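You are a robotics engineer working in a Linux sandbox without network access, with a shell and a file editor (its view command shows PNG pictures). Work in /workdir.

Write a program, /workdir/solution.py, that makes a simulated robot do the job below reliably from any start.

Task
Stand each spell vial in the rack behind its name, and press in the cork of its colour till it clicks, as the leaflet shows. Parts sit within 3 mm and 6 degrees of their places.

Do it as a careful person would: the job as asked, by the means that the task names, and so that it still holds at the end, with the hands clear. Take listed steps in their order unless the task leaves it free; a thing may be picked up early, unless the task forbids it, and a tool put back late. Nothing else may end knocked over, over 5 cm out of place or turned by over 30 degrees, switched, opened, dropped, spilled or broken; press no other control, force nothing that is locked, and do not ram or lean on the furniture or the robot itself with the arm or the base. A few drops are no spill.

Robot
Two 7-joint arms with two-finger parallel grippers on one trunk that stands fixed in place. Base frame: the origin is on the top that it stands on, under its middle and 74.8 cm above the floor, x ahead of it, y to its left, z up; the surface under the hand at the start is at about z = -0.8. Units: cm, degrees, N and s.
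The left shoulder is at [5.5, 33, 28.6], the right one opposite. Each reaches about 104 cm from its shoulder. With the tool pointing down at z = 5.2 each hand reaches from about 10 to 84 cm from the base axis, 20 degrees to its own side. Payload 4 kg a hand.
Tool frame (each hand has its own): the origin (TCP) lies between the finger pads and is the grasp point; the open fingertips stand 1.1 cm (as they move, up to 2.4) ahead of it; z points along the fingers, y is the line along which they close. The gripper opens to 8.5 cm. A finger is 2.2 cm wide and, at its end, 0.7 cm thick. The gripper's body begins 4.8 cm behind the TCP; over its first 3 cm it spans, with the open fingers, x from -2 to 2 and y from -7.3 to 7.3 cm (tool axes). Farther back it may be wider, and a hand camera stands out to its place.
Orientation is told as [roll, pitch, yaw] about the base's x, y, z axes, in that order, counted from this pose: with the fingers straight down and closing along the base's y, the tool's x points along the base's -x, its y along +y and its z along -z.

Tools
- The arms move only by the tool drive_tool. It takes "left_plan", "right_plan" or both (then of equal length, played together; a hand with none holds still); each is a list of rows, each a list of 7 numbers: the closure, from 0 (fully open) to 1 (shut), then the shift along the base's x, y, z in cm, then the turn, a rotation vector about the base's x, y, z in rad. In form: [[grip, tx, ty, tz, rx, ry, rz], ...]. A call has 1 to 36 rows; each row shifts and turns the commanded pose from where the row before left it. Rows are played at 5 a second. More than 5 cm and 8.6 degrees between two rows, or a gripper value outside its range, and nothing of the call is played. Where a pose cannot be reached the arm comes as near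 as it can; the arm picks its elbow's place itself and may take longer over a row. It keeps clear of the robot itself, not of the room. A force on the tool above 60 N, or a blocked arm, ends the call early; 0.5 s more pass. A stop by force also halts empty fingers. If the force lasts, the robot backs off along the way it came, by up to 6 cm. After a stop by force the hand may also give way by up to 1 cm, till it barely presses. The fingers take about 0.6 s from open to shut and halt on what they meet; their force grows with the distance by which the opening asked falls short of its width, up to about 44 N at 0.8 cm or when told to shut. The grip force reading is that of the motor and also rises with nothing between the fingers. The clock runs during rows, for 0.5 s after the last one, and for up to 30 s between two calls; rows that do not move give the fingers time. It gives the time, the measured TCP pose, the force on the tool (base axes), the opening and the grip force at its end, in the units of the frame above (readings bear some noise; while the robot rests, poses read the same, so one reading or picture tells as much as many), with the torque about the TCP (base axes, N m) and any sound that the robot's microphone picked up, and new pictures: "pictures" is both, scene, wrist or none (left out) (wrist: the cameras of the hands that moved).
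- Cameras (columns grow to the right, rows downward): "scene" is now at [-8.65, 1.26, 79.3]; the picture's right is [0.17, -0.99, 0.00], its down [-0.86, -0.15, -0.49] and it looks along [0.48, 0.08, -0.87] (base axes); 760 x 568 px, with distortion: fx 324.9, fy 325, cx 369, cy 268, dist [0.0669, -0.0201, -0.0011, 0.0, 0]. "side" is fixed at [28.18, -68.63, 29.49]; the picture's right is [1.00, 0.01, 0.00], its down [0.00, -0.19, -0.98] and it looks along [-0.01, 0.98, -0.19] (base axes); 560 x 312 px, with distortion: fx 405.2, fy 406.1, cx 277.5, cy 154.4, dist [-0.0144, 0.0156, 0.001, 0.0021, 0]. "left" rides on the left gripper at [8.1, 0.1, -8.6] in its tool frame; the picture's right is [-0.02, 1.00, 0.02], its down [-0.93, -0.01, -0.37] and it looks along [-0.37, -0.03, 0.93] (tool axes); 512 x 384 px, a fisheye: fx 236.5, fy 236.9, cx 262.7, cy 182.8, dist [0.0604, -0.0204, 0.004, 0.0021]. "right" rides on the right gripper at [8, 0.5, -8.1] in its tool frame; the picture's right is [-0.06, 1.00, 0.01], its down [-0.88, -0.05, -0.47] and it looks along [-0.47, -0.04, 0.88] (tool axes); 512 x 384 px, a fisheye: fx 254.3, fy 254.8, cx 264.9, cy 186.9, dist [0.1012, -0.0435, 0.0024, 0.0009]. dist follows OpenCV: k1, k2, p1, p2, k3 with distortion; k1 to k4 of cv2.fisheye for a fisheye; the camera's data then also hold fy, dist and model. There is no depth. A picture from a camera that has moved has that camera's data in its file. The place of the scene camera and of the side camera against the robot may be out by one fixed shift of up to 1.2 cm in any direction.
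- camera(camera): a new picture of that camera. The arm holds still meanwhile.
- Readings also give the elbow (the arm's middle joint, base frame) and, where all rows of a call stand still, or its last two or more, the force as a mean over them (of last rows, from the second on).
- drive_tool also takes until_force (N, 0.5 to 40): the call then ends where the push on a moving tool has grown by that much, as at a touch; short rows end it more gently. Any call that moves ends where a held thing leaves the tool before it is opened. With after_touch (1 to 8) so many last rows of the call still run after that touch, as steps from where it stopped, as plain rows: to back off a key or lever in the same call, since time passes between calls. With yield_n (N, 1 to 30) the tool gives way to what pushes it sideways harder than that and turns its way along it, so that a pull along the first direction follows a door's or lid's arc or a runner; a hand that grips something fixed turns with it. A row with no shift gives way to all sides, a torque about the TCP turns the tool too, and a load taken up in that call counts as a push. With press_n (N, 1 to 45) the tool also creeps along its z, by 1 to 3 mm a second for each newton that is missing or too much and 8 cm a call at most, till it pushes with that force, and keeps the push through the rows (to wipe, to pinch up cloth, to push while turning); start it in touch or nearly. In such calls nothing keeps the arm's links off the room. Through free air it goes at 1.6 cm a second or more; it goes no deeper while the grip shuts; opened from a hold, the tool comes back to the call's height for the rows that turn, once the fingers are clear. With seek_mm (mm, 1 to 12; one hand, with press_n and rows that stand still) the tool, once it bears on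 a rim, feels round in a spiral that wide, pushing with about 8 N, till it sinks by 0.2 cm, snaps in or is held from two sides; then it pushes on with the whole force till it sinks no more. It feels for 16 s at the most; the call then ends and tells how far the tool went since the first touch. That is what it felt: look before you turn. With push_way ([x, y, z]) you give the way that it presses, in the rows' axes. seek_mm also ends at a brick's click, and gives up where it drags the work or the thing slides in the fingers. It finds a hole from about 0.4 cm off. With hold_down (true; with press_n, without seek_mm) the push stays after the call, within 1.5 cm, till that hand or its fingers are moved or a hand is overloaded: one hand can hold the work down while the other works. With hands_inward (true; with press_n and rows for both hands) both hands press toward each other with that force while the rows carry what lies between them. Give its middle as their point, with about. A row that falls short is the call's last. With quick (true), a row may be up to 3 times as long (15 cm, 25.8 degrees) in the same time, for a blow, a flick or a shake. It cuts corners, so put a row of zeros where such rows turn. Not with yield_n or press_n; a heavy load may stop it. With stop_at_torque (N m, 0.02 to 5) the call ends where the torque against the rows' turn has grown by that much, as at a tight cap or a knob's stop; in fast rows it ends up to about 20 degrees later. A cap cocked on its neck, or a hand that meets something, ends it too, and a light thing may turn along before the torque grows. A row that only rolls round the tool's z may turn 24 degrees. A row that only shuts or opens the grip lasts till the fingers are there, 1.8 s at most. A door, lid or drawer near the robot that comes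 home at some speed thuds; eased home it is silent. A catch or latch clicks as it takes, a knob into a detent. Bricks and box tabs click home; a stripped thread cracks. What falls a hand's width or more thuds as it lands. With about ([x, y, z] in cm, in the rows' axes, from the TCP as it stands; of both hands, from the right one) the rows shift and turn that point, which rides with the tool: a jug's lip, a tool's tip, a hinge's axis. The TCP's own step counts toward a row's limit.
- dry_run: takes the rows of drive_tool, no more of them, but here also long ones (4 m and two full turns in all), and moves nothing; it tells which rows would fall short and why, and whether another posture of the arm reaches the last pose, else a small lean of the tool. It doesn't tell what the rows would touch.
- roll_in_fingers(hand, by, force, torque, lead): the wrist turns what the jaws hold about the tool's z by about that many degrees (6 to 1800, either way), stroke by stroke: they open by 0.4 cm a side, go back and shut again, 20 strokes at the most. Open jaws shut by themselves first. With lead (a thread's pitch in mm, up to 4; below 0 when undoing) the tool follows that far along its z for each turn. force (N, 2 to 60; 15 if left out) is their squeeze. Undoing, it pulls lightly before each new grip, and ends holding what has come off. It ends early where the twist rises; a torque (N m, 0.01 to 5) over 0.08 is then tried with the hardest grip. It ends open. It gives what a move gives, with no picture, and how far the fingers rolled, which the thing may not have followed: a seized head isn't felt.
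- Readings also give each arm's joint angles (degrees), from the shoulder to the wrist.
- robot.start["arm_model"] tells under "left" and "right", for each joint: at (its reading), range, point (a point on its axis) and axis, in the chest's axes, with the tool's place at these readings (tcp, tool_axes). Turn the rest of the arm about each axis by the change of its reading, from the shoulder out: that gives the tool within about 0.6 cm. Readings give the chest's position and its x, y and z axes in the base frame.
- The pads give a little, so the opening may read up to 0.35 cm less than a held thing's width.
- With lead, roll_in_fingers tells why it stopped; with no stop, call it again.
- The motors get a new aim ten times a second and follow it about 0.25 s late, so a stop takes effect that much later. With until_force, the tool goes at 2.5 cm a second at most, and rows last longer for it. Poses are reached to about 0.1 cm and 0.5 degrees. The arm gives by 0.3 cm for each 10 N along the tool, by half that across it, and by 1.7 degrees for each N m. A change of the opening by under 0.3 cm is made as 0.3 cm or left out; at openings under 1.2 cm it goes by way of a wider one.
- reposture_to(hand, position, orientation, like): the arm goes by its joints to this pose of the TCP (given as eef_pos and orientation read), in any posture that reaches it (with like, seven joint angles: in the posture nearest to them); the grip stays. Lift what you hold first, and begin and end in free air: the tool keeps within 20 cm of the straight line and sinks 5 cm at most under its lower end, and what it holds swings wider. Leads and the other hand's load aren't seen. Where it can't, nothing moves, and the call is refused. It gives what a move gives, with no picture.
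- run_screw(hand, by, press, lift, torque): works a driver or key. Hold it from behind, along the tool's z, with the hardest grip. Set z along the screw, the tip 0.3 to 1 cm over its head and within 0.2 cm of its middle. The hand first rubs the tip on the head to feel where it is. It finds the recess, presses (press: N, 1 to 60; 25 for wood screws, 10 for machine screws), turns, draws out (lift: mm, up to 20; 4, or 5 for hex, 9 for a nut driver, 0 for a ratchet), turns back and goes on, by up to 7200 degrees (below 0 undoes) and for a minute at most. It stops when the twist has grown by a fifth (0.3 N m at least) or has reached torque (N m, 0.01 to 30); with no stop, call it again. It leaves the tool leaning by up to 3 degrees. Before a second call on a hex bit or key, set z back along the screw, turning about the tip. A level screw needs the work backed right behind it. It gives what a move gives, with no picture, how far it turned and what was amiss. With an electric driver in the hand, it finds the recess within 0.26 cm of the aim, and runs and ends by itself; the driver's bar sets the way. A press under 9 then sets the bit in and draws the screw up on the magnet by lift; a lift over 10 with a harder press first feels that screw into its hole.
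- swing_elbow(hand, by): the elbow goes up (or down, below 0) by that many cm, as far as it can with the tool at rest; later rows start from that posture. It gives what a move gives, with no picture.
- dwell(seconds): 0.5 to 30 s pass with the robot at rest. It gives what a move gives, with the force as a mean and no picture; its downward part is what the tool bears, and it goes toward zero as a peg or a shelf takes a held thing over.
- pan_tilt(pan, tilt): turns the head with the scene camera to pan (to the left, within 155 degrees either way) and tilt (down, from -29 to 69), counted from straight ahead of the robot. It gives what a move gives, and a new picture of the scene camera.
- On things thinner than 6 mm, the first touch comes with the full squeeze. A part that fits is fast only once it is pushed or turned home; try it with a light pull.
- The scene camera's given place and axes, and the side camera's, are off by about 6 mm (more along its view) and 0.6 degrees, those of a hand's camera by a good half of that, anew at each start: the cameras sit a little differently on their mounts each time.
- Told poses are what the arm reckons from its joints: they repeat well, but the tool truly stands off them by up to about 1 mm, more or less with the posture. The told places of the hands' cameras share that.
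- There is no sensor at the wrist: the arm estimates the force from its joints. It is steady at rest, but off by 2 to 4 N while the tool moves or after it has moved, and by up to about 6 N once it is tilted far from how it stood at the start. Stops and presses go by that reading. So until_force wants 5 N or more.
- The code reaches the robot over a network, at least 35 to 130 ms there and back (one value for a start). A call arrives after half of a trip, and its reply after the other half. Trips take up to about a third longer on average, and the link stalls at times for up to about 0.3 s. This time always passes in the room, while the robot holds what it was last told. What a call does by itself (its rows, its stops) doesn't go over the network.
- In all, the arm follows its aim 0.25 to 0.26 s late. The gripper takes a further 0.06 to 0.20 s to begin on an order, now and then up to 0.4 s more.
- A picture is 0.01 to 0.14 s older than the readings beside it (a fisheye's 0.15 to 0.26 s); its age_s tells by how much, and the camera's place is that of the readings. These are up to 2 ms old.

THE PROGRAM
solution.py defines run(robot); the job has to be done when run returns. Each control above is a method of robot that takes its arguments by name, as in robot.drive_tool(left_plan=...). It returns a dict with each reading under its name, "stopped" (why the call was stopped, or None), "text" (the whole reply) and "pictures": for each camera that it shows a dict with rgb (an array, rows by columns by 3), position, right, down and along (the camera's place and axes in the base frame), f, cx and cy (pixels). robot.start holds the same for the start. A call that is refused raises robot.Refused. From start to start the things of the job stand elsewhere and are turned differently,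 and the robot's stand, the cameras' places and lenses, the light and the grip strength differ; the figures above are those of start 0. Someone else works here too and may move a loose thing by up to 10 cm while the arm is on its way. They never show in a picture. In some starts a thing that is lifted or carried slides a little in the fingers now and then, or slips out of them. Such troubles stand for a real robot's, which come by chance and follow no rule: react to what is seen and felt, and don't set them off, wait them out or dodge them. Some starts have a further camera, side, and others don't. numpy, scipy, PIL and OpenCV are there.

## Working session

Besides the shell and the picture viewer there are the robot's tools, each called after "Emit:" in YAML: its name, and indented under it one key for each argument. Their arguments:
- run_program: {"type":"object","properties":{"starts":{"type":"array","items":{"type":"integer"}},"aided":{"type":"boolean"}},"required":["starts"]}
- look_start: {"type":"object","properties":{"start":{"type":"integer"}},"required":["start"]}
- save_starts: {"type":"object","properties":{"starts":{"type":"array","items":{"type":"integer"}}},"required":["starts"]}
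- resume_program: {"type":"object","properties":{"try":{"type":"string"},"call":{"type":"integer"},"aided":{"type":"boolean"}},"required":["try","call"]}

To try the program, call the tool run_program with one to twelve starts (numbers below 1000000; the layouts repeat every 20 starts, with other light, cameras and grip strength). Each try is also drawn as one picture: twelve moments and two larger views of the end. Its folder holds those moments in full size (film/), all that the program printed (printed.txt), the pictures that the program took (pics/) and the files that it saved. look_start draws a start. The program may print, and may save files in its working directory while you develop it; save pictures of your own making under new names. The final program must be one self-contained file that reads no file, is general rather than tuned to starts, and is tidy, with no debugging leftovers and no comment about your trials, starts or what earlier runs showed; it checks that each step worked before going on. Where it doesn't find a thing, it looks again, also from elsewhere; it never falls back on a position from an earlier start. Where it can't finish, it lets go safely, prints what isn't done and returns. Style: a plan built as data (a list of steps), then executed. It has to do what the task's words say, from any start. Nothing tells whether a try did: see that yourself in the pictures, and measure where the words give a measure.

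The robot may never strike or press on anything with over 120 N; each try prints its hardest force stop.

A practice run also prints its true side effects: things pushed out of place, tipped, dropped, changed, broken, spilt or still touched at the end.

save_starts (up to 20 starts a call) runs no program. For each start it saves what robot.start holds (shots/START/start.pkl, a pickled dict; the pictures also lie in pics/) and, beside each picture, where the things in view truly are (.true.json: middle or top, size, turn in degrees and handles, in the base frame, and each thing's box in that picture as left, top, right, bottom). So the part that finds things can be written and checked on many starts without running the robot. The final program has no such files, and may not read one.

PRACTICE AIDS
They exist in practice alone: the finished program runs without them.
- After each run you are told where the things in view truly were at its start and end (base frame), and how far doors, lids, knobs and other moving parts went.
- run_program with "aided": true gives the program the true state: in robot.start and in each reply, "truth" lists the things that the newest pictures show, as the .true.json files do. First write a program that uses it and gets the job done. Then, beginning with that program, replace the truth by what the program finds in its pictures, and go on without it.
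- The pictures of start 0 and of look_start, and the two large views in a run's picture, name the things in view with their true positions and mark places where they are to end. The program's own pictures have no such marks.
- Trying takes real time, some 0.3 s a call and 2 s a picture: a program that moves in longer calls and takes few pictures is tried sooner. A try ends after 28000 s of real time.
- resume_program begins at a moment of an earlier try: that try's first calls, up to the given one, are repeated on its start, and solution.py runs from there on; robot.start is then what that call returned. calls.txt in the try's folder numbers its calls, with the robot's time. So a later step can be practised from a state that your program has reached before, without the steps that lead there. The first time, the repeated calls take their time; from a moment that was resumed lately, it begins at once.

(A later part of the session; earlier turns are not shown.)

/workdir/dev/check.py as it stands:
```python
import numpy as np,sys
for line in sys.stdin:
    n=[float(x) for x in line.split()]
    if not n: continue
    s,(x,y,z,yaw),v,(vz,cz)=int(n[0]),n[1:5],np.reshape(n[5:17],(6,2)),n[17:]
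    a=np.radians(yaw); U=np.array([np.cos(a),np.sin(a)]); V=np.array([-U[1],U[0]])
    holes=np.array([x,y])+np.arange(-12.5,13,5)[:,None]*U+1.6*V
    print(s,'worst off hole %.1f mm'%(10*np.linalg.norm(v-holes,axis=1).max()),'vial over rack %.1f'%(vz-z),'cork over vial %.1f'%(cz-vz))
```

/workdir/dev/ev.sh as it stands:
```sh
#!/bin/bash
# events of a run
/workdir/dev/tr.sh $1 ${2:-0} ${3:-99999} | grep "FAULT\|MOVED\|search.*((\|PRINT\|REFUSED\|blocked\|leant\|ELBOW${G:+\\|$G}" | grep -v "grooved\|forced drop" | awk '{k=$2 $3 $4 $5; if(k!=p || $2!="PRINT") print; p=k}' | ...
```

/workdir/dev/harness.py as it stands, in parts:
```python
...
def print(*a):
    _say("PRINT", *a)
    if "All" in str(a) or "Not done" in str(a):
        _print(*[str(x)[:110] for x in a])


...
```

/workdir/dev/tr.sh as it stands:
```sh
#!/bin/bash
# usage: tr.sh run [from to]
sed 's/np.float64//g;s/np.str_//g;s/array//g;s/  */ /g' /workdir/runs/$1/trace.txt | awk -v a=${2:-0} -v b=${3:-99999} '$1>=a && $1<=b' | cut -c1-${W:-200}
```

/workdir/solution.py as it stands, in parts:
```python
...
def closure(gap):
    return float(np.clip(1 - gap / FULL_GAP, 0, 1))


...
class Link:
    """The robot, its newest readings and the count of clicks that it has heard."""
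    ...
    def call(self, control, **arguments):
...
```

```bash
cd /workdir && awk '$2>313 && $2<343' runs/037_start1050/calls.txt; dev/ev.sh 037_start1050; cat src/[1-6]*.py > solution.py && cat >> solution.py <<'EOF'


def run(robot):
    link = Link(robot)
    h = "left" if robot.start["left_eef_pos"][2] < 20 else "right"
    def show(t, r):
        print(t, r["time"], r[h + "_eef_pos"], r[h + "_orientation"], r[h + "_contact_force"], r[h + "_finger_gap"], (r["stopped"] or "")[:90])
    def go(rows, **k):
        return link.call("drive_tool", **{h + "_plan": rows}, **k)
    show("start", robot.start)
    for _ in range(3):
        show("press", go([[1,0,0,0,0,0,0]]*3, press_n=10, push_way=[0,0,-1]))
    c = closure(3.8)
    show("open", go([[c,0,0,0,0,0,0]]*2))
    show("back", go([[c,0,0,3.5,0,0,0]]*2+[[c,0,0,0,0,0,0]]*3))
EOF
```

```text
148 314.6 s drive_tool
149 316.6 s drive_tool
150 317.8 s drive_tool
151 338.0 s drive_tool
152 339.6 s drive_tool
153 341.2 s drive_tool
154 342.3 s dry_run
 293.8 search lavender cork 1.2s [44.7, 18.8, 0.9], 0, 0, 0.0, err [ 0.01 -0.09 0.06] tilt 0
 378.9 search lavender cork 1.3s [44.7, 18.8, 0.9], 0, 0, 0.0, err [ 0.01 -0.09 0.06] tilt 0
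 378.9 search marigold cork 1.3s [44.6, 13.6, 0.9], 0, 0, 0.0, err [ 0.07 -0.02 0.06] tilt 0
 385.4 MOVED black cork [26.0, 12.4, 0.3] -> [18.2, 9.8, 0.3] tilt 0 f.pick
 385.4 PRINT fit: the black cork is not where it was
 415.8 search salt cork 4.6s [18.2, 9.8, 0.9], 0, 0, 1.04, err [0.05 0.03 0.06] tilt 0
 424.4 search sage cork 1.1s [29.9, -0.8, 0.9], 0, 0, 0.0, err [ 0.01 -0.02 0.06] tilt 0
 466.2 search rose cork 1.2s [27.4, 27.7, 0.9], 0, 0, 0.0, err [ 0.1 -0. 0.06] tilt 0
 546.9 search lavender cork 1.1s [44.7, 18.8, 0.9], 0, 0, 0.0, err [ 0.01 -0.09 0.06] tilt 0
 697.3 PRINT All vials stand corked in the rack.
 697.3 ELBOW most outward 2.2
```

Emit:
resume_program:
  try: "037_start1050"
  call: 149

```text
start 1050: the program ran to its end; ended at 323 s after 5 calls; force stops 0; side effects: none; picture: runs/038_start1050/film.png
truly, at the start (base frame, cm): salt vial middle [22.4, 33.9, 2.9], turned -174.0 degrees; ash vial middle [40.5, -9.2, 2.9], turned -102.0 degrees; sage vial middle [30.5, 33.9, 2.9], turned -86.0 degrees; rose vial middle [34.9, -14.3, 2.9], turned -94.0 degrees; lavender vial middle [40.0, 36.9, 2.9], turned -36.0 degrees; marigold vial middle [32.6, -8.9, 2.9], turned -5.0 degrees; black cork middle [26.0, 12.4, 0.3], turned -75.0 degrees; white cork middle [17.3, 17.5, 0.3], turned -92.0 degrees; green cork middle [29.9, -0.8, 0.3], turned -98.0 degrees; red cork middle [27.3, 27.7, 0.3], turned -53.0 degrees; purple cork middle [44.7, 18.9, 0.3], turned -94.0 degrees; yellow cork middle [44.5, 13.6, 0.3], turned -91.0 degrees; vial rack middle [36.0, 15.4, 0.9], turned -84.0 degrees; leaflet middle [62.5, 8.0, 12.4], turned -81.0 degrees
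truly, at the end (base frame, cm): salt vial middle [36.3, 28.0, 3.9], turned 58.0 degrees; ash vial middle [36.9, 23.1, 3.9], turned -162.0 degrees; sage vial middle [37.4, 18.1, 3.9], turned -78.0 degrees; rose vial middle [37.8, 13.1, 3.9], turned -129.0 degrees; lavender vial middle [38.5, 9.4, 5.7], turned -58.0 degrees; marigold vial middle [32.6, -8.9, 2.9], turned -5.0 degrees; black cork middle [26.0, 12.4, 0.3], turned -75.0 degrees; white cork middle [17.3, 17.5, 0.3], turned -92.0 degrees; green cork middle [29.9, -0.8, 0.3], turned -98.0 degrees; red cork middle [27.3, 27.7, 0.3], turned -53.0 degrees; purple cork middle [44.7, 18.9, 0.3], turned -94.0 degrees; yellow cork middle [44.5, 13.6, 0.3], turned -91.0 degrees; vial rack middle [36.0, 15.4, 0.9], turned -84.0 degrees; leaflet middle [62.5, 8.0, 12.4], turned -81.0 degrees; votive candle middle [47.7, -33.0, 0.9], turned -140.0 degrees; drip dish middle [33.0, -33.7, -0.1], turned -95.0 degrees
start 316.6 [38.11, 7.62, 9.35] [-0.2, -15.1, 60.1] [0.9, -1.1, 0.1] 2.48 stopped in row 7 (left hand): the force on the tool changed by as much as was asked; the c
press 317.8 [38.09, 7.61, 9.35] [-0.4, -15.2, 60.1] [0.9, 1.3, 8.8] 2.48 
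press 319.0 [38.09, 7.61, 9.35] [-0.4, -15.2, 60.1] [0.2, 0.4, 7.7] 2.48 
press 320.2 [38.09, 7.62, 9.35] [-0.5, -15.0, 60.1] [0.1, -0.2, 9.6] 2.48 
open 321.8 [38.08, 7.63, 9.34] [-0.5, -15.0, 60.1] [-0.1, -0.9, -1.1] 3.76 
back 323.4 [38.08, 7.67, 15.88] [-0.5, -15.0, 60.1] [0.3, -0.1, 0.5] 3.76
```

Emit:
resume_program:
  try: "034_start1150"
  call: 127

```text
start 1150: the program ran to its end; ended at 286 s after 5 calls; force stops 0; side effects: none; picture: runs/039_start1150/film.png
truly, at the start (base frame, cm): salt vial middle [22.4, 33.9, 3.4], turned -174.0 degrees; ash vial middle [40.5, -9.2, 3.4], turned -102.0 degrees; sage vial middle [30.5, 33.9, 3.4], turned -86.0 degrees; rose vial middle [34.9, -14.3, 3.4], turned -94.0 degrees; lavender vial middle [40.0, 36.9, 3.4], turned -36.0 degrees; marigold vial middle [32.6, -8.9, 3.4], turned -5.0 degrees; black cork middle [26.0, 12.4, 0.9], turned -75.0 degrees; white cork middle [17.3, 17.5, 0.9], turned -92.0 degrees; green cork middle [29.9, -0.8, 0.9], turned -98.0 degrees; red cork middle [27.3, 27.7, 0.9], turned -53.0 degrees; purple cork middle [44.7, 18.9, 0.9], turned -94.0 degrees; yellow cork middle [44.5, 13.6, 0.9], turned -91.0 degrees; vial rack middle [36.0, 15.4, 1.5], turned -84.0 degrees; leaflet middle [62.5, 8.0, 12.9], turned -81.0 degrees
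truly, at the end (base frame, cm): salt vial middle [36.4, 28.0, 4.4], turned 59.0 degrees; ash vial middle [36.8, 23.0, 4.4], turned -162.0 degrees; sage vial middle [37.3, 18.1, 4.4], turned -71.0 degrees; rose vial middle [37.8, 13.1, 4.4], turned -129.0 degrees; lavender vial middle [40.0, 36.9, 3.4], turned -36.0 degrees; marigold vial middle [32.6, -8.9, 3.4], turned -5.0 degrees; black cork middle [26.0, 12.4, 0.9], turned -75.0 degrees; white cork middle [17.3, 17.5, 0.9], turned -92.0 degrees; green cork middle [29.9, -0.8, 0.9], turned -98.0 degrees; red cork middle [27.3, 27.7, 0.9], turned -53.0 degrees; purple cork middle [44.7, 18.9, 0.9], turned -94.0 degrees; yellow cork middle [44.5, 13.6, 0.9], turned -91.0 degrees; vial rack middle [36.0, 15.4, 1.5], turned -84.0 degrees; leaflet middle [62.5, 8.0, 12.9], turned -81.0 degrees
start 279.8 [37.93, 12.97, 9.66] [0.0, -0.1, -60.1] [0.5, -0.8, 2.0] 2.48 stopped in row 8 (right hand): the force on the tool changed by as much as was asked; the 
press 281.1 [37.9, 12.97, 8.99] [0.0, -0.1, -60.1] [1.3, 0.9, 1.4] 2.48 
press 282.3 [37.91, 12.96, 8.24] [0.0, -0.1, -60.1] [1.3, 0.3, 0.6] 2.48 
press 283.5 [37.92, 12.93, 7.45] [0.1, -0.1, -60.1] [2.1, -0.8, 1.7] 2.48 
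open 284.7 [37.9, 12.98, 7.46] [-0.2, 0.1, -60.0] [1.1, -0.6, 1.5] 3.75 
back 286.3 [37.89, 12.98, 14.5] [-0.2, 0.1, -60.0] [0.0, 0.1, 1.7] 3.75
```

```bash
cd /workdir && cat src/[1-6]*.py > solution.py && awk 'length>110' solution.py; python -m pyflakes solution.py 2>&1 | head; python -c "import solution" && md5sum solution.py && diff old/solution_12of12b.py solution.py
```

```text
python3.13: No module named pyflakes
e82b3fc2362d88400fa36f8da446c4b1  solution.py
875c875
<     def follow(self, path, **options):
---
>     def follow(self, path, leeway=0.8, **options):
881c881
<         if np.linalg.norm(self.pose.pos - path[-1].pos) > 0.8 or np.degrees(miss.magnitude()) > 3:
---
>         if np.linalg.norm(self.pose.pos - path[-1].pos) > leeway or np.degrees(miss.magnitude()) > 3:
1223a1224,1236
> def in_the_way(bench, arms, item):
>     """If no hand can take a part, a neighbour that has to be set aside first; else None."""
>     def can_take(wanted, without=None):
>         cleared = copy.copy(bench)
>         cleared.loose = {other: part for other, part in bench.loose.items() if other != without}
>         return any(grasps(cleared, arm, wanted) for arm in arms)
> 
>     if can_take(item):
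>         return None
>     nearest = sorted(bench.loose, key=lambda other: apart(bench.loose[other].core, bench.loose[item].core))
>     return next((other for other in nearest[1:4] if can_take(item, other) and can_take(other)), None)
> 
> 
1307a1321
>         self.taken = None           # the item that it took last
1333a1348,1352
>             if neighbour := in_the_way(self.bench, self.arms, item):
>                 self.pick(neighbour)
>                 self.put_down(neighbour)
>                 self.find(neighbour)
>                 continue
1505c1524
<         held = arm.pose.to_tool(bench.loose.pop(item))
---
>         self.taken, held = item, arm.pose.to_tool(bench.loose.pop(item))
1544a1564,1566
>         def on_rim():
>             return height() > sink - 0.55 and arm.grips
> 
1553c1575,1577
<             if touched and height() > sink - 0.55 and arm.grips:
---
>             if touched and on_rim():    # it may only have grazed the rim
>                 touched = arm.touch([arm.pose.raised(-0.8 - height())])
>             if touched and on_rim():
1561c1585,1586
<         view = self.let_go(RELEASE_GAP, lambda: bench.seated.add(item))
---
>         self.check_seated(item, self.let_go(RELEASE_GAP), FAINT if felt_right else SURE)
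>         bench.seated.add(item)
1564d1588
<         self.check_seated(item, view, FAINT if felt_right else SURE)
1574c1598,1599
<         self.let_go(PICK_GAP, lambda: bench.forget(item, part.core))
---
>         self.let_go(PICK_GAP)
>         bench.forget(item, part.core)
1576,1581c1601,1610
<     def let_go(self, gap, note):
<         """Open the fingers, note where the part is, and draw back; gives a view from there."""
<         self.arm.set_gap(gap)
<         self.arm.load = None
<         note()
<         return self.arm.look_from([self.arm.pose.backed(HOVER)])
---
>     def let_go(self, gap):
>         """Open the fingers and draw back; gives a view from there."""
>         arm, pose = self.arm, self.arm.pose
>         arm.set_gap(gap)
>         arm.load = None
>         try:
>             return arm.look_from([arm.pose.backed(HOVER)], leeway=2.0)
>         except Trouble:
>             self.bench.forget(self.taken, pose.pos)
>             raise
1583c1612
<     def recover(self, item):
---
>     def recover(self):
1585c1614
<         arm = self.arm
---
>         arm, item = self.arm, self.taken
1616c1645
< TRIES, ROUNDS = 6, 2
---
> TRIES, ROUNDS = 6, 3
1627c1656
<                 job.recover(item)
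---
>                 job.recover()
```

Emit:
run_program:
  starts: [1145,1098,1069,1001,1070,1121,1086,1131,1006,2007,2013,2017]

```text
start 1145: the program ran to its end; ended at 1154 s after 623 calls; force stops 0; side effects: none; picture: runs/040_start1145/film.png
truly, at the start (base frame, cm): salt vial middle [13.8, 45.5, 2.9], turned 117.0 degrees; ash vial middle [37.4, 3.2, 2.9], turned 92.0 degrees; sage vial middle [22.0, 40.7, 2.9], turned -163.0 degrees; rose vial middle [18.7, -1.2, 2.9], turned -64.0 degrees; lavender vial middle [31.4, 50.3, 2.9], turned -96.0 degrees; marigold vial middle [32.2, 1.8, 2.9], turned 131.0 degrees; black cork middle [16.0, 16.3, 0.3], turned -68.0 degrees; white cork middle [14.5, 34.9, 0.3], turned -61.0 degrees; green cork middle [20.4, 9.5, 0.3], turned -81.0 degrees; red cork middle [14.1, 30.2, 0.3], turned -93.0 degrees; purple cork middle [39.6, 23.9, 0.3], turned -111.0 degrees; yellow cork middle [38.9, 18.0, 0.3], turned -96.0 degrees; vial rack middle [31.2, 22.4, 0.9], turned -91.0 degrees; leaflet middle [53.1, 29.8, 12.4], turned -77.0 degrees; candle cup middle [37.5, -28.5, 0.3], turned -105.0 degrees
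truly, at the end (base frame, cm): salt vial middle [33.1, 34.9, 3.9], turned 51.0 degrees; ash vial middle [32.9, 29.9, 3.9], turned 31.0 degrees; sage vial middle [32.9, 24.9, 3.9], turned -126.0 degrees; rose vial middle [32.7, 19.9, 3.9], turned -122.0 degrees; lavender vial middle [32.6, 14.9, 3.9], turned -38.0 degrees; marigold vial middle [32.5, 9.9, 3.9], turned -168.0 degrees; black cork middle [33.1, 34.9, 7.7], turned -44.0 degrees; white cork middle [32.9, 29.9, 7.7], turned -93.0 degrees; green cork middle [32.9, 24.9, 7.7], turned -135.0 degrees; red cork middle [32.7, 19.9, 7.7], turned -122.0 degrees; purple cork middle [32.6, 14.9, 7.7], turned -172.0 degrees; yellow cork middle [32.5, 9.9, 7.7], turned -157.0 degrees
fit: no arm has a clear way there
All vials stand corked in the rack.

start 1098: the program ran to its end; ended at 638 s after 336 calls; force stops 0; side effects: none; picture: runs/040_start1098/film.png
truly, at the start (base frame, cm): salt vial middle [21.2, 20.0, 3.4], turned -123.0 degrees; ash vial middle [42.2, -31.1, 3.4], turned -132.0 degrees; sage vial middle [31.8, 34.4, 3.4], turned -86.0 degrees; rose vial middle [11.9, -10.8, 3.4], turned -107.0 degrees; lavender vial middle [47.9, 16.9, 3.4], turned -128.0 degrees; marigold vial middle [45.6, -23.4, 3.4], turned -61.0 degrees; black cork middle [26.7, 4.4, 0.8], turned -101.0 degrees; white cork middle [15.6, 9.0, 0.8], turned -123.0 degrees; green cork middle [22.2, -10.4, 0.8], turned -95.0 degrees; red cork middle [21.7, 6.4, 0.8], turned 132.0 degrees; purple cork middle [48.4, 10.6, 0.8], turned -103.0 degrees; yellow cork middle [40.8, -13.2, 0.8], turned 143.0 degrees; leaflet middle [62.0, 2.5, 12.9], turned -100.0 degrees; vial rack middle [36.1, 1.7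, 1.4], turned -104.0 degrees
truly, at the end (base frame, cm): salt vial middle [40.7, 13.4, 4.4], turned -118.0 degrees; ash vial middle [39.5, 8.6, 4.4], turned -173.0 degrees; sage vial middle [38.3, 3.7, 4.4], turned -82.0 degrees; rose vial middle [37.1, -1.1, 4.4], turned -43.0 degrees; lavender vial middle [35.8, -5.9, 4.4], turned -95.0 degrees; marigold vial middle [34.6, -10.8, 4.4], turned 4.0 degrees; black cork middle [40.7, 13.4, 8.3], turned -48.0 degrees; white cork middle [39.5, 8.6, 8.3], turned -166.0 degrees; green cork middle [38.3, 3.7, 8.3], turned -43.0 degrees; red cork middle [37.1, -1.1, 8.3], turned 87.0 degrees; purple cork middle [35.8, -5.9, 8.3], turned -123.0 degrees; yellow cork middle [34.6, -10.8, 8.3], turned 91.0 degrees
All vials stand corked in the rack.

start 1069: the program ran to its end; ended at 718 s after 418 calls; force stops 0; side effects: none; picture: runs/040_start1069/film.png
truly, at the start (base frame, cm): salt vial middle [22.9, 35.7, 3.6], turned -46.0 degrees; ash vial middle [36.6, -9.0, 3.6], turned -73.0 degrees; sage vial middle [49.7, 43.9, 3.6], turned 110.0 degrees; rose vial middle [29.1, -10.6, 3.6], turned -97.0 degrees; lavender vial middle [42.5, 36.4, 3.6], turned -103.0 degrees; marigold vial middle [43.3, -10.0, 3.6], turned -113.0 degrees; black cork middle [21.1, 7.9, 1.0], turned -123.0 degrees; white cork middle [18.6, 16.2, 1.0], turned -87.0 degrees; green cork middle [28.2, -1.0, 1.0], turned -130.0 degrees; red cork middle [26.9, 19.8, 1.0], turned -67.0 degrees; purple cork middle [47.3, 24.8, 1.0], turned 131.0 degrees; yellow cork middle [47.1, 6.7, 1.0], turned -105.0 degrees; vial rack middle [37.7, 15.2, 1.6], turned -85.0 degrees; leaflet middle [61.2, 8.3, 13.1], turned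 -93.0 degrees
truly, at the end (base frame, cm): salt vial middle [38.2, 27.8, 4.6], turned -157.0 degrees; ash vial middle [38.6, 22.8, 4.6], turned -133.0 degrees; sage vial middle [39.1, 17.9, 4.6], turned 74.0 degrees; rose vial middle [39.6, 12.9, 4.6], turned -32.0 degrees; lavender vial middle [40.0, 7.8, 4.6], turned -71.0 degrees; marigold vial middle [40.5, 2.9, 4.6], turned -48.0 degrees; black cork middle [38.2, 27.8, 8.5], turned -83.0 degrees; white cork middle [38.6, 22.8, 8.5], turned -147.0 degrees; green cork middle [39.1, 17.9, 8.5], turned 169.0 degrees; red cork middle [39.6, 12.9, 8.5], turned -127.0 degrees; purple cork middle [40.0, 7.8, 8.5], turned -121.0 degrees; yellow cork middle [40.5, 2.9, 8.5], turned -78.0 degrees
All vials stand corked in the rack.

start 1001: the program ran to its end; ended at 624 s after 316 calls; force stops 0; side effects: none; picture: runs/040_start1001/film.png
truly, at the start (base frame, cm): salt vial middle [30.3, 30.3, 3.0], turned -83.0 degrees; ash vial middle [39.5, -22.1, 3.0], turned -73.0 degrees; sage vial middle [34.5, 27.9, 3.0], turned 98.0 degrees; rose vial middle [23.6, -22.3, 3.0], turned -66.0 degrees; lavender vial middle [38.2, 34.3, 3.0], turned -100.0 degrees; marigold vial middle [50.3, -17.0, 3.0], turned -85.0 degrees; black cork middle [17.7, 4.4, 0.4], turned -105.0 degrees; white cork middle [20.9, 20.0, 0.4], turned -124.0 degrees; green cork middle [23.4, -0.1, 0.4], turned -93.0 degrees; red cork middle [22.1, 11.7, 0.4], turned -77.0 degrees; purple cork middle [47.0, 10.5, 0.4], turned -25.0 degrees; yellow cork middle [47.2, -9.1, 0.4], turned -101.0 degrees; leaflet middle [61.8, 6.6, 12.5], turned -93.0 degrees; vial rack middle [35.2, 7.4, 1.0], turned -93.0 degrees
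truly, at the end (base frame, cm): salt vial middle [37.5, 19.8, 4.0], turned -75.0 degrees; ash vial middle [37.2, 14.8, 4.0], turned -116.0 degrees; sage vial middle [37.0, 9.8, 4.0], turned 29.0 degrees; rose vial middle [36.6, 4.8, 4.0], turned -6.0 degrees; lavender vial middle [36.4, -0.2, 4.0], turned -140.0 degrees; marigold vial middle [36.1, -5.2, 4.0], turned -41.0 degrees; black cork middle [37.5, 19.8, 7.8], turned -138.0 degrees; white cork middle [37.2, 14.8, 7.8], turned 177.0 degrees; green cork middle [37.0, 9.8, 7.8], turned -141.0 degrees; red cork middle [36.6, 4.8, 7.8], turned -139.0 degrees; purple cork middle [36.4, -0.2, 7.8], turned -37.0 degrees; yellow cork middle [36.1, -5.2, 7.8], turned -153.0 degrees
All vials stand corked in the rack.

start 1070: the program ran to its end; ended at 665 s after 343 calls; force stops 0; side effects: none; picture: runs/040_start1070/film.png
truly, at the start (base frame, cm): salt vial middle [22.4, 33.9, 3.6], turned -174.0 degrees; ash vial middle [40.5, -9.2, 3.6], turned -102.0 degrees; sage vial middle [30.5, 33.9, 3.6], turned -86.0 degrees; rose vial middle [34.9, -14.3, 3.6], turned -94.0 degrees; lavender vial middle [40.0, 36.9, 3.6], turned -36.0 degrees; marigold vial middle [32.6, -8.9, 3.6], turned -5.0 degrees; black cork middle [26.0, 12.4, 1.1], turned -75.0 degrees; white cork middle [17.3, 17.5, 1.1], turned -92.0 degrees; green cork middle [29.9, -0.8, 1.1], turned -98.0 degrees; red cork middle [27.3, 27.7, 1.1], turned -53.0 degrees; purple cork middle [44.7, 18.9, 1.1], turned -94.0 degrees; yellow cork middle [44.5, 13.6, 1.1], turned -91.0 degrees; vial rack middle [36.0, 15.4, 1.7], turned -84.0 degrees; leaflet middle [62.5, 8.0, 13.1], turned -81.0 degrees
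truly, at the end (base frame, cm): salt vial middle [36.4, 28.0, 4.6], turned 60.0 degrees; ash vial middle [36.8, 23.0, 4.6], turned -161.0 degrees; sage vial middle [37.4, 18.1, 4.6], turned -79.0 degrees; rose vial middle [37.9, 13.1, 4.6], turned -133.0 degrees; lavender vial middle [38.3, 8.1, 4.6], turned 16.0 degrees; marigold vial middle [38.8, 3.1, 4.6], turned -53.0 degrees; black cork middle [36.4, 28.0, 8.5], turned -120.0 degrees; white cork middle [36.8, 23.0, 8.5], turned -150.0 degrees; green cork middle [37.4, 18.1, 8.5], turned -151.0 degrees; red cork middle [37.9, 13.1, 8.5], turned -108.0 degrees; purple cork middle [38.3, 8.1, 8.5], turned -82.0 degrees; yellow cork middle [38.8, 3.1, 8.5], turned -47.0 degrees
All vials stand corked in the rack.

start 1121: the program ran to its end; ended at 595 s after 313 calls; force stops 0; side effects: none; picture: runs/040_start1121/film.png
truly, at the start (base frame, cm): salt vial middle [30.3, 30.3, 2.8], turned -83.0 degrees; ash vial middle [39.5, -22.1, 2.8], turned -73.0 degrees; sage vial middle [34.5, 27.9, 2.8], turned 98.0 degrees; rose vial middle [23.6, -22.3, 2.8], turned -66.0 degrees; lavender vial middle [38.2, 34.3, 2.8], turned -100.0 degrees; marigold vial middle [50.3, -17.0, 2.8], turned -85.0 degrees; black cork middle [17.7, 4.4, 0.3], turned -105.0 degrees; white cork middle [20.9, 20.0, 0.3], turned -124.0 degrees; green cork middle [23.4, -0.1, 0.3], turned -93.0 degrees; red cork middle [22.1, 11.7, 0.3], turned -77.0 degrees; purple cork middle [47.0, 10.5, 0.3], turned -25.0 degrees; yellow cork middle [47.2, -9.1, 0.3], turned -101.0 degrees; vial rack middle [35.2, 7.4, 0.9], turned -93.0 degrees; leaflet middle [61.8, 6.6, 12.3], turned -93.0 degrees
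truly, at the end (base frame, cm): salt vial middle [37.5, 19.8, 3.8], turned -82.0 degrees; ash vial middle [37.2, 14.8, 3.8], turned -117.0 degrees; sage vial middle [37.0, 9.8, 3.8], turned 29.0 degrees; rose vial middle [36.7, 4.8, 3.8], turned -5.0 degrees; lavender vial middle [36.4, -0.2, 3.8], turned -140.0 degrees; marigold vial middle [36.1, -5.2, 3.8], turned -41.0 degrees; black cork middle [37.5, 19.8, 7.7], turned -143.0 degrees; white cork middle [37.2, 14.8, 7.7], turned 176.0 degrees; green cork middle [37.0, 9.8, 7.7], turned -149.0 degrees; red cork middle [36.7, 4.8, 7.7], turned -138.0 degrees; purple cork middle [36.4, -0.2, 7.7], turned -27.0 degrees; yellow cork middle [36.1, -5.2, 7.7], turned -155.0 degrees
All vials stand corked in the rack.

start 1086: the program ran to its end; ended at 694 s after 367 calls; force stops 0; side effects: none; picture: runs/040_start1086/film.png
truly, at the start (base frame, cm): salt vial middle [24.3, 23.1, 3.3], turned -126.0 degrees; ash vial middle [3.3, -21.6, 3.3], turned -160.0 degrees; sage vial middle [48.0, 10.0, 3.3], turned -131.0 degrees; rose vial middle [14.0, -26.8, 3.3], turned -74.0 degrees; lavender vial middle [37.7, 22.4, 3.3], turned -96.0 degrees; marigold vial middle [18.6, -22.6, 3.3], turned -119.0 degrees; black cork middle [18.4, -4.4, 0.8], turned -108.0 degrees; white cork middle [26.4, 9.2, 0.8], turned -122.0 degrees; green cork middle [11.4, -4.3, 0.8], turned -135.0 degrees; red cork middle [22.1, 4.4, 0.8], turned 168.0 degrees; purple cork middle [37.1, -6.0, 0.8], turned -137.0 degrees; yellow cork middle [33.6, -17.2, 0.8], turned -123.0 degrees; leaflet middle [48.3, -18.3, 12.8], turned -123.0 degrees; vial rack middle [27.0, -5.0, 1.4], turned -121.0 degrees
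truly, at the end (base frame, cm): salt vial middle [34.9, 4.8, 4.3], turned -131.0 degrees; ash vial middle [32.3, 0.6, 4.3], turned -104.0 degrees; sage vial middle [29.7, -3.7, 4.3], turned -41.0 degrees; rose vial middle [27.1, -7.9, 4.3], turned 94.0 degrees; lavender vial middle [24.5, -12.2, 4.3], turned -8.0 degrees; marigold vial middle [21.9, -16.6, 4.3], turned 28.0 degrees; black cork middle [34.9, 4.8, 8.2], turned -57.0 degrees; white cork middle [32.3, 0.6, 8.2], turned -164.0 degrees; green cork middle [29.7, -3.7, 8.2], turned 132.0 degrees; red cork middle [27.1, -7.9, 8.2], turned 117.0 degrees; purple cork middle [24.5, -12.2, 8.2], turned -81.0 degrees; yellow cork middle [21.9, -16.6, 8.2], turned -74.0 degrees
All vials stand corked in the rack.

start 1131: the program ran to its end; ended at 795 s after 461 calls; force stops 0; side effects: none; picture: runs/040_start1131/film.png
truly, at the start (base frame, cm): salt vial middle [26.1, 41.9, 3.6], turned 177.0 degrees; ash vial middle [40.7, -1.4, 3.6], turned -83.0 degrees; sage vial middle [32.0, 41.3, 3.6], turned 144.0 degrees; rose vial middle [14.7, 0.5, 3.6], turned -118.0 degrees; lavender vial middle [44.3, 41.7, 3.6], turned 117.0 degrees; marigold vial middle [47.6, -3.4, 3.6], turned -102.0 degrees; black cork middle [17.1, 18.6, 1.1], turned -55.0 degrees; white cork middle [21.9, 20.1, 1.1], turned -113.0 degrees; green cork middle [19.8, 11.5, 1.1], turned -130.0 degrees; red cork middle [25.6, 26.2, 1.1], turned -128.0 degrees; purple cork middle [41.1, 35.8, 1.1], turned 1.0 degrees; yellow cork middle [43.3, 4.4, 1.1], turned -101.0 degrees; vial rack middle [33.9, 16.6, 1.7], turned -95.0 degrees; leaflet middle [61.6, 23.5, 13.1], turned -92.0 degrees; candle cup middle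 [33.1, -32.6, 1.1], turned -86.0 degrees
truly, at the end (base frame, cm): salt vial middle [36.6, 29.0, 4.6], turned -122.0 degrees; ash vial middle [36.2, 24.0, 4.6], turned -134.0 degrees; sage vial middle [35.8, 19.0, 4.6], turned 105.0 degrees; rose vial middle [35.3, 14.0, 4.6], turned -49.0 degrees; lavender vial middle [34.9, 9.0, 4.6], turned -159.0 degrees; marigold vial middle [34.4, 4.0, 4.6], turned -42.0 degrees; black cork middle [36.6, 29.0, 8.5], turned -95.0 degrees; white cork middle [36.2, 24.0, 8.5], turned -165.0 degrees; green cork middle [35.8, 19.0, 8.5], turned 178.0 degrees; red cork middle [35.3, 14.0, 8.5], turned 177.0 degrees; purple cork middle [34.9, 9.0, 8.5], turned 129.0 degrees; yellow cork middle [34.4, 4.0, 8.5], turned -53.0 degrees
All vials stand corked in the rack.

start 1006: the program ran to its end; ended at 697 s after 369 calls; force stops 0; side effects: none; picture: runs/040_start1006/film.png
truly, at the start (base frame, cm): salt vial middle [24.3, 23.1, 3.7], turned -126.0 degrees; ash vial middle [3.3, -21.6, 3.7], turned -160.0 degrees; sage vial middle [48.0, 10.0, 3.7], turned -131.0 degrees; rose vial middle [14.0, -26.8, 3.7], turned -74.0 degrees; lavender vial middle [37.7, 22.4, 3.7], turned -96.0 degrees; marigold vial middle [18.6, -22.6, 3.7], turned -119.0 degrees; black cork middle [18.4, -4.4, 1.1], turned -108.0 degrees; white cork middle [26.4, 9.2, 1.1], turned -122.0 degrees; green cork middle [11.4, -4.3, 1.1], turned -135.0 degrees; red cork middle [22.1, 4.4, 1.1], turned 168.0 degrees; purple cork middle [37.1, -6.0, 1.1], turned -137.0 degrees; yellow cork middle [33.6, -17.2, 1.1], turned -123.0 degrees; leaflet middle [48.3, -18.3, 13.2], turned -123.0 degrees; vial rack middle [27.0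, -5.0, 1.7], turned -121.0 degrees
truly, at the end (base frame, cm): salt vial middle [34.9, 4.8, 4.7], turned -130.0 degrees; ash vial middle [32.3, 0.6, 4.7], turned -103.0 degrees; sage vial middle [29.7, -3.7, 4.7], turned -43.0 degrees; rose vial middle [27.1, -7.9, 4.7], turned 94.0 degrees; lavender vial middle [24.5, -12.3, 4.7], turned -16.0 degrees; marigold vial middle [21.9, -16.6, 4.7], turned 16.0 degrees; black cork middle [34.9, 4.8, 8.6], turned -57.0 degrees; white cork middle [32.3, 0.6, 8.6], turned -166.0 degrees; green cork middle [29.7, -3.7, 8.6], turned 132.0 degrees; red cork middle [27.1, -7.9, 8.6], turned 115.0 degrees; purple cork middle [24.5, -12.3, 8.6], turned -81.0 degrees; yellow cork middle [21.9, -16.6, 8.6], turned -84.0 degrees
All vials stand corked in the rack.

start 2007: the program ran to its end; ended at 753 s after 428 calls; force stops 0; side effects: none; picture: runs/040_start2007/film.png
truly, at the start (base frame, cm): salt vial middle [15.7, 22.8, 2.8], turned -81.0 degrees; ash vial middle [45.6, -19.4, 2.8], turned -88.0 degrees; sage vial middle [45.7, 44.3, 2.8], turned -135.0 degrees; rose vial middle [37.3, -11.1, 2.8], turned -67.0 degrees; lavender vial middle [30.5, 34.8, 2.8], turned -111.0 degrees; marigold vial middle [48.2, -7.2, 2.8], turned -115.0 degrees; black cork middle [29.8, 11.0, 0.2], turned -91.0 degrees; white cork middle [21.4, 24.3, 0.2], turned -132.0 degrees; green cork middle [27.8, -8.3, 0.2], turned -59.0 degrees; red cork middle [22.7, 17.9, 0.2], turned -86.0 degrees; purple cork middle [50.0, 27.4, 0.2], turned -77.0 degrees; yellow cork middle [44.8, 7.8, 0.2], turned -123.0 degrees; vial rack middle [36.9, 11.7, 0.8], turned -91.0 degrees; leaflet middle [63.3, 11.7,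 12.3], turned -91.0 degrees
truly, at the end (base frame, cm): salt vial middle [38.8, 24.2, 3.8], turned 103.0 degrees; ash vial middle [38.7, 19.2, 3.8], turned -132.0 degrees; sage vial middle [38.5, 14.2, 3.8], turned -50.0 degrees; rose vial middle [38.4, 9.1, 3.8], turned -7.0 degrees; lavender vial middle [38.3, 4.2, 3.8], turned -156.0 degrees; marigold vial middle [38.2, -0.9, 3.8], turned -57.0 degrees; black cork middle [38.8, 24.2, 7.7], turned -44.0 degrees; white cork middle [38.7, 19.2, 7.7], turned 165.0 degrees; green cork middle [38.5, 14.2, 7.7], turned -106.0 degrees; red cork middle [38.4, 9.1, 7.7], turned -134.0 degrees; purple cork middle [38.3, 4.2, 7.7], turned -4.0 degrees; yellow cork middle [38.2, -0.9, 7.7], turned -82.0 degrees
All vials stand corked in the rack.

start 2013: the program ran to its end; ended at 641 s after 335 calls; force stops 0; side effects: none; picture: runs/040_start2013/film.png
truly, at the start (base frame, cm): salt vial middle [23.4, 20.4, 3.6], turned -68.0 degrees; ash vial middle [36.9, -34.4, 3.6], turned -130.0 degrees; sage vial middle [22.4, 31.6, 3.6], turned -155.0 degrees; rose vial middle [28.8, -30.1, 3.6], turned -75.0 degrees; lavender vial middle [34.8, 19.9, 3.6], turned -98.0 degrees; marigold vial middle [22.2, -26.2, 3.6], turned 83.0 degrees; black cork middle [21.0, -6.1, 1.1], turned -94.0 degrees; white cork middle [25.0, 1.4, 1.1], turned -1.0 degrees; green cork middle [21.6, -15.4, 1.1], turned -92.0 degrees; red cork middle [23.3, 9.6, 1.1], turned -130.0 degrees; purple cork middle [42.2, 0.0, 1.1], turned -112.0 degrees; yellow cork middle [40.3, -18.3, 1.1], turned 84.0 degrees; leaflet middle [57.1, -6.9, 13.1], turned -100.0 degrees; vial rack middle [32.2, -3.3, 1.7], turned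 -102.0 degrees; votive candle middle [28.7, -53.6, 1.6], turned -80.0 degrees
truly, at the end (base frame, cm): salt vial middle [36.3, 8.5, 4.6], turned -72.0 degrees; ash vial middle [35.3, 3.7, 4.6], turned 125.0 degrees; sage vial middle [34.2, -1.2, 4.6], turned 176.0 degrees; rose vial middle [33.2, -6.1, 4.6], turned -17.0 degrees; lavender vial middle [32.2, -11.0, 4.6], turned -66.0 degrees; marigold vial middle [31.1, -15.8, 4.6], turned 153.0 degrees; black cork middle [36.3, 8.5, 8.5], turned -42.0 degrees; white cork middle [35.3, 3.7, 8.5], turned 38.0 degrees; green cork middle [34.2, -1.2, 8.5], turned -49.0 degrees; red cork middle [33.2, -6.1, 8.5], turned 178.0 degrees; purple cork middle [32.2, -11.0, 8.5], turned -162.0 degrees; yellow cork middle [31.1, -15.8, 8.5], turned 35.0 degrees
All vials stand corked in the rack.

start 2017: the program ran to its end; ended at 665 s after 355 calls; force stops 0; side effects: none; picture: runs/040_start2017/film.png
truly, at the start (base frame, cm): salt vial middle [19.2, 27.4, 3.6], turned -97.0 degrees; ash vial middle [38.8, -26.2, 3.6], turned -110.0 degrees; sage vial middle [28.7, 24.9, 3.6], turned 128.0 degrees; rose vial middle [25.6, -23.7, 3.6], turned -52.0 degrees; lavender vial middle [48.6, 25.5, 3.6], turned -88.0 degrees; marigold vial middle [34.5, -16.7, 3.6], turned -150.0 degrees; black cork middle [20.6, -1.7, 1.0], turned -111.0 degrees; white cork middle [19.3, 8.7, 1.0], turned -106.0 degrees; green cork middle [24.9, -4.3, 1.0], turned -43.0 degrees; red cork middle [28.0, 16.5, 1.0], turned 125.0 degrees; purple cork middle [45.8, 15.2, 1.0], turned -102.0 degrees; yellow cork middle [46.2, 3.0, 1.0], turned -114.0 degrees; vial rack middle [36.2, 4.1, 1.6], turned -94.0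 degrees; leaflet middle [60.0, -2.1, 13.1], turned -99.0 degrees
truly, at the end (base frame, cm): salt vial middle [38.7, 16.4, 4.6], turned 151.0 degrees; ash vial middle [38.3, 11.5, 4.6], turned -146.0 degrees; sage vial middle [38.0, 6.5, 4.6], turned 69.0 degrees; rose vial middle [37.7, 1.5, 4.6], turned 9.0 degrees; lavender vial middle [37.3, -3.5, 4.6], turned -87.0 degrees; marigold vial middle [37.0, -8.5, 4.6], turned -90.0 degrees; black cork middle [38.7, 16.4, 8.5], turned -67.0 degrees; white cork middle [38.3, 11.5, 8.5], turned -166.0 degrees; green cork middle [38.0, 6.5, 8.5], turned -103.0 degrees; red cork middle [37.7, 1.5, 8.5], turned 62.0 degrees; purple cork middle [37.3, -3.5, 8.5], turned -132.0 degrees; yellow cork middle [37.0, -8.5, 8.5], turned -174.0 degrees
All vials stand corked in the rack.
```

```bash
cd /workdir && cp solution.py old/solution_final.py && python dev/check.py <<'EOF'
1145 31.2 22.4 0.9 -91 33.1 34.9 32.9 29.9 32.9 24.9 32.7 19.9 32.6 14.9 32.5 9.9 3.9 7.7
1098 36.1 1.7 1.4 -104 40.7 13.4 39.5 8.6 38.3 3.7 37.1 -1.1 35.8 -5.9 34.6 -10.8 4.4 8.3
1069 37.7 15.2 1.6 -85 38.2 27.8 38.6 22.8 39.1 17.9 39.6 12.9 40.0 7.8 40.5 2.9 4.6 8.5
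1001 35.2 7.4 1.0 -93 37.5 19.8 37.2 14.8 37.0 9.8 36.6 4.8 36.4 -0.2 36.1 -5.2 4.0 7.8
1070 36.0 15.4 1.7 -84 36.4 28.0 36.8 23.0 37.4 18.1 37.9 13.1 38.3 8.1 38.8 3.1 4.6 8.5
1121 35.2 7.4 0.9 -93 37.5 19.8 37.2 14.8 37.0 9.8 36.7 4.8 36.4 -0.2 36.1 -5.2 3.8 7.7
1086 27.0 -5.0 1.4 -121 34.9 4.8 32.3 0.6 29.7 -3.7 27.1 -7.9 24.5 -12.2 21.9 -16.6 4.3 8.2
1131 33.9 16.6 1.7 -95 36.6 29.0 36.2 24.0 35.8 19.0 35.3 14.0 34.9 9.0 34.4 4.0 4.6 8.5
1006 27.0 -5.0 1.7 -121 34.9 4.8 32.3 0.6 29.7 -3.7 27.1 -7.9 24.5 -12.3 21.9 -16.6 4.7 8.6
2007 36.9 11.7 0.8 -91 38.8 24.2 38.7 19.2 38.5 14.2 38.4 9.1 38.3 4.2 38.2 -0.9 3.8 7.7
2013 32.2 -3.3 1.7 -102 36.3 8.5 35.3 3.7 34.2 -1.2 33.2 -6.1 32.2 -11.0 31.1 -15.8 4.6 8.5
2017 36.2 4.1 1.6 -94 38.7 16.4 38.3 11.5 38.0 6.5 37.7 1.5 37.3 -3.5 37.0 -8.5 4.6 8.5
EOF
cat dev/slides.py | head -40
```

```text
1145 worst off hole 0.9 mm vial over rack 3.0 cork over vial 3.8
1098 worst off hole 0.7 mm vial over rack 3.0 cork over vial 3.9
1069 worst off hole 1.2 mm vial over rack 3.0 cork over vial 3.9
1001 worst off hole 0.7 mm vial over rack 3.0 cork over vial 3.8
1070 worst off hole 1.2 mm vial over rack 2.9 cork over vial 3.9
1121 worst off hole 0.7 mm vial over rack 2.9 cork over vial 3.9
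1086 worst off hole 1.3 mm vial over rack 2.9 cork over vial 3.9
1131 worst off hole 1.0 mm vial over rack 2.9 cork over vial 3.9
1006 worst off hole 1.3 mm vial over rack 3.0 cork over vial 3.9
2007 worst off hole 1.1 mm vial over rack 3.0 cork over vial 3.9
2013 worst off hole 1.1 mm vial over rack 2.9 cork over vial 3.9
2017 worst off hole 0.8 mm vial over rack 3.0 cork over vial 3.9
# slides as the program measured them: from the heights of its two pictures above a hole
import json,glob,sys,numpy as np
for run in sys.argv[1:]:
    P=[json.load(open(f)) for f in sorted(glob.glob(run+'/pics/*.json')) if 'left' in f or 'right' in f]
    out=[]
    for a,b in zip(P,P[1:]):
        d=np.subtract(a['position'],b['position'])
        if np.dot(a['along'],b['along'])>.9995 and np.dot(a['right'],b['right'])>.9995 and np.hypot(*d[:2])<.7 and -1.2<d[2]<2.6: out.append(2.2-d[2])
    print(run[5:],len(out),[round(x,1) for x in map(float,out) if x>.3],end=' | ')
```

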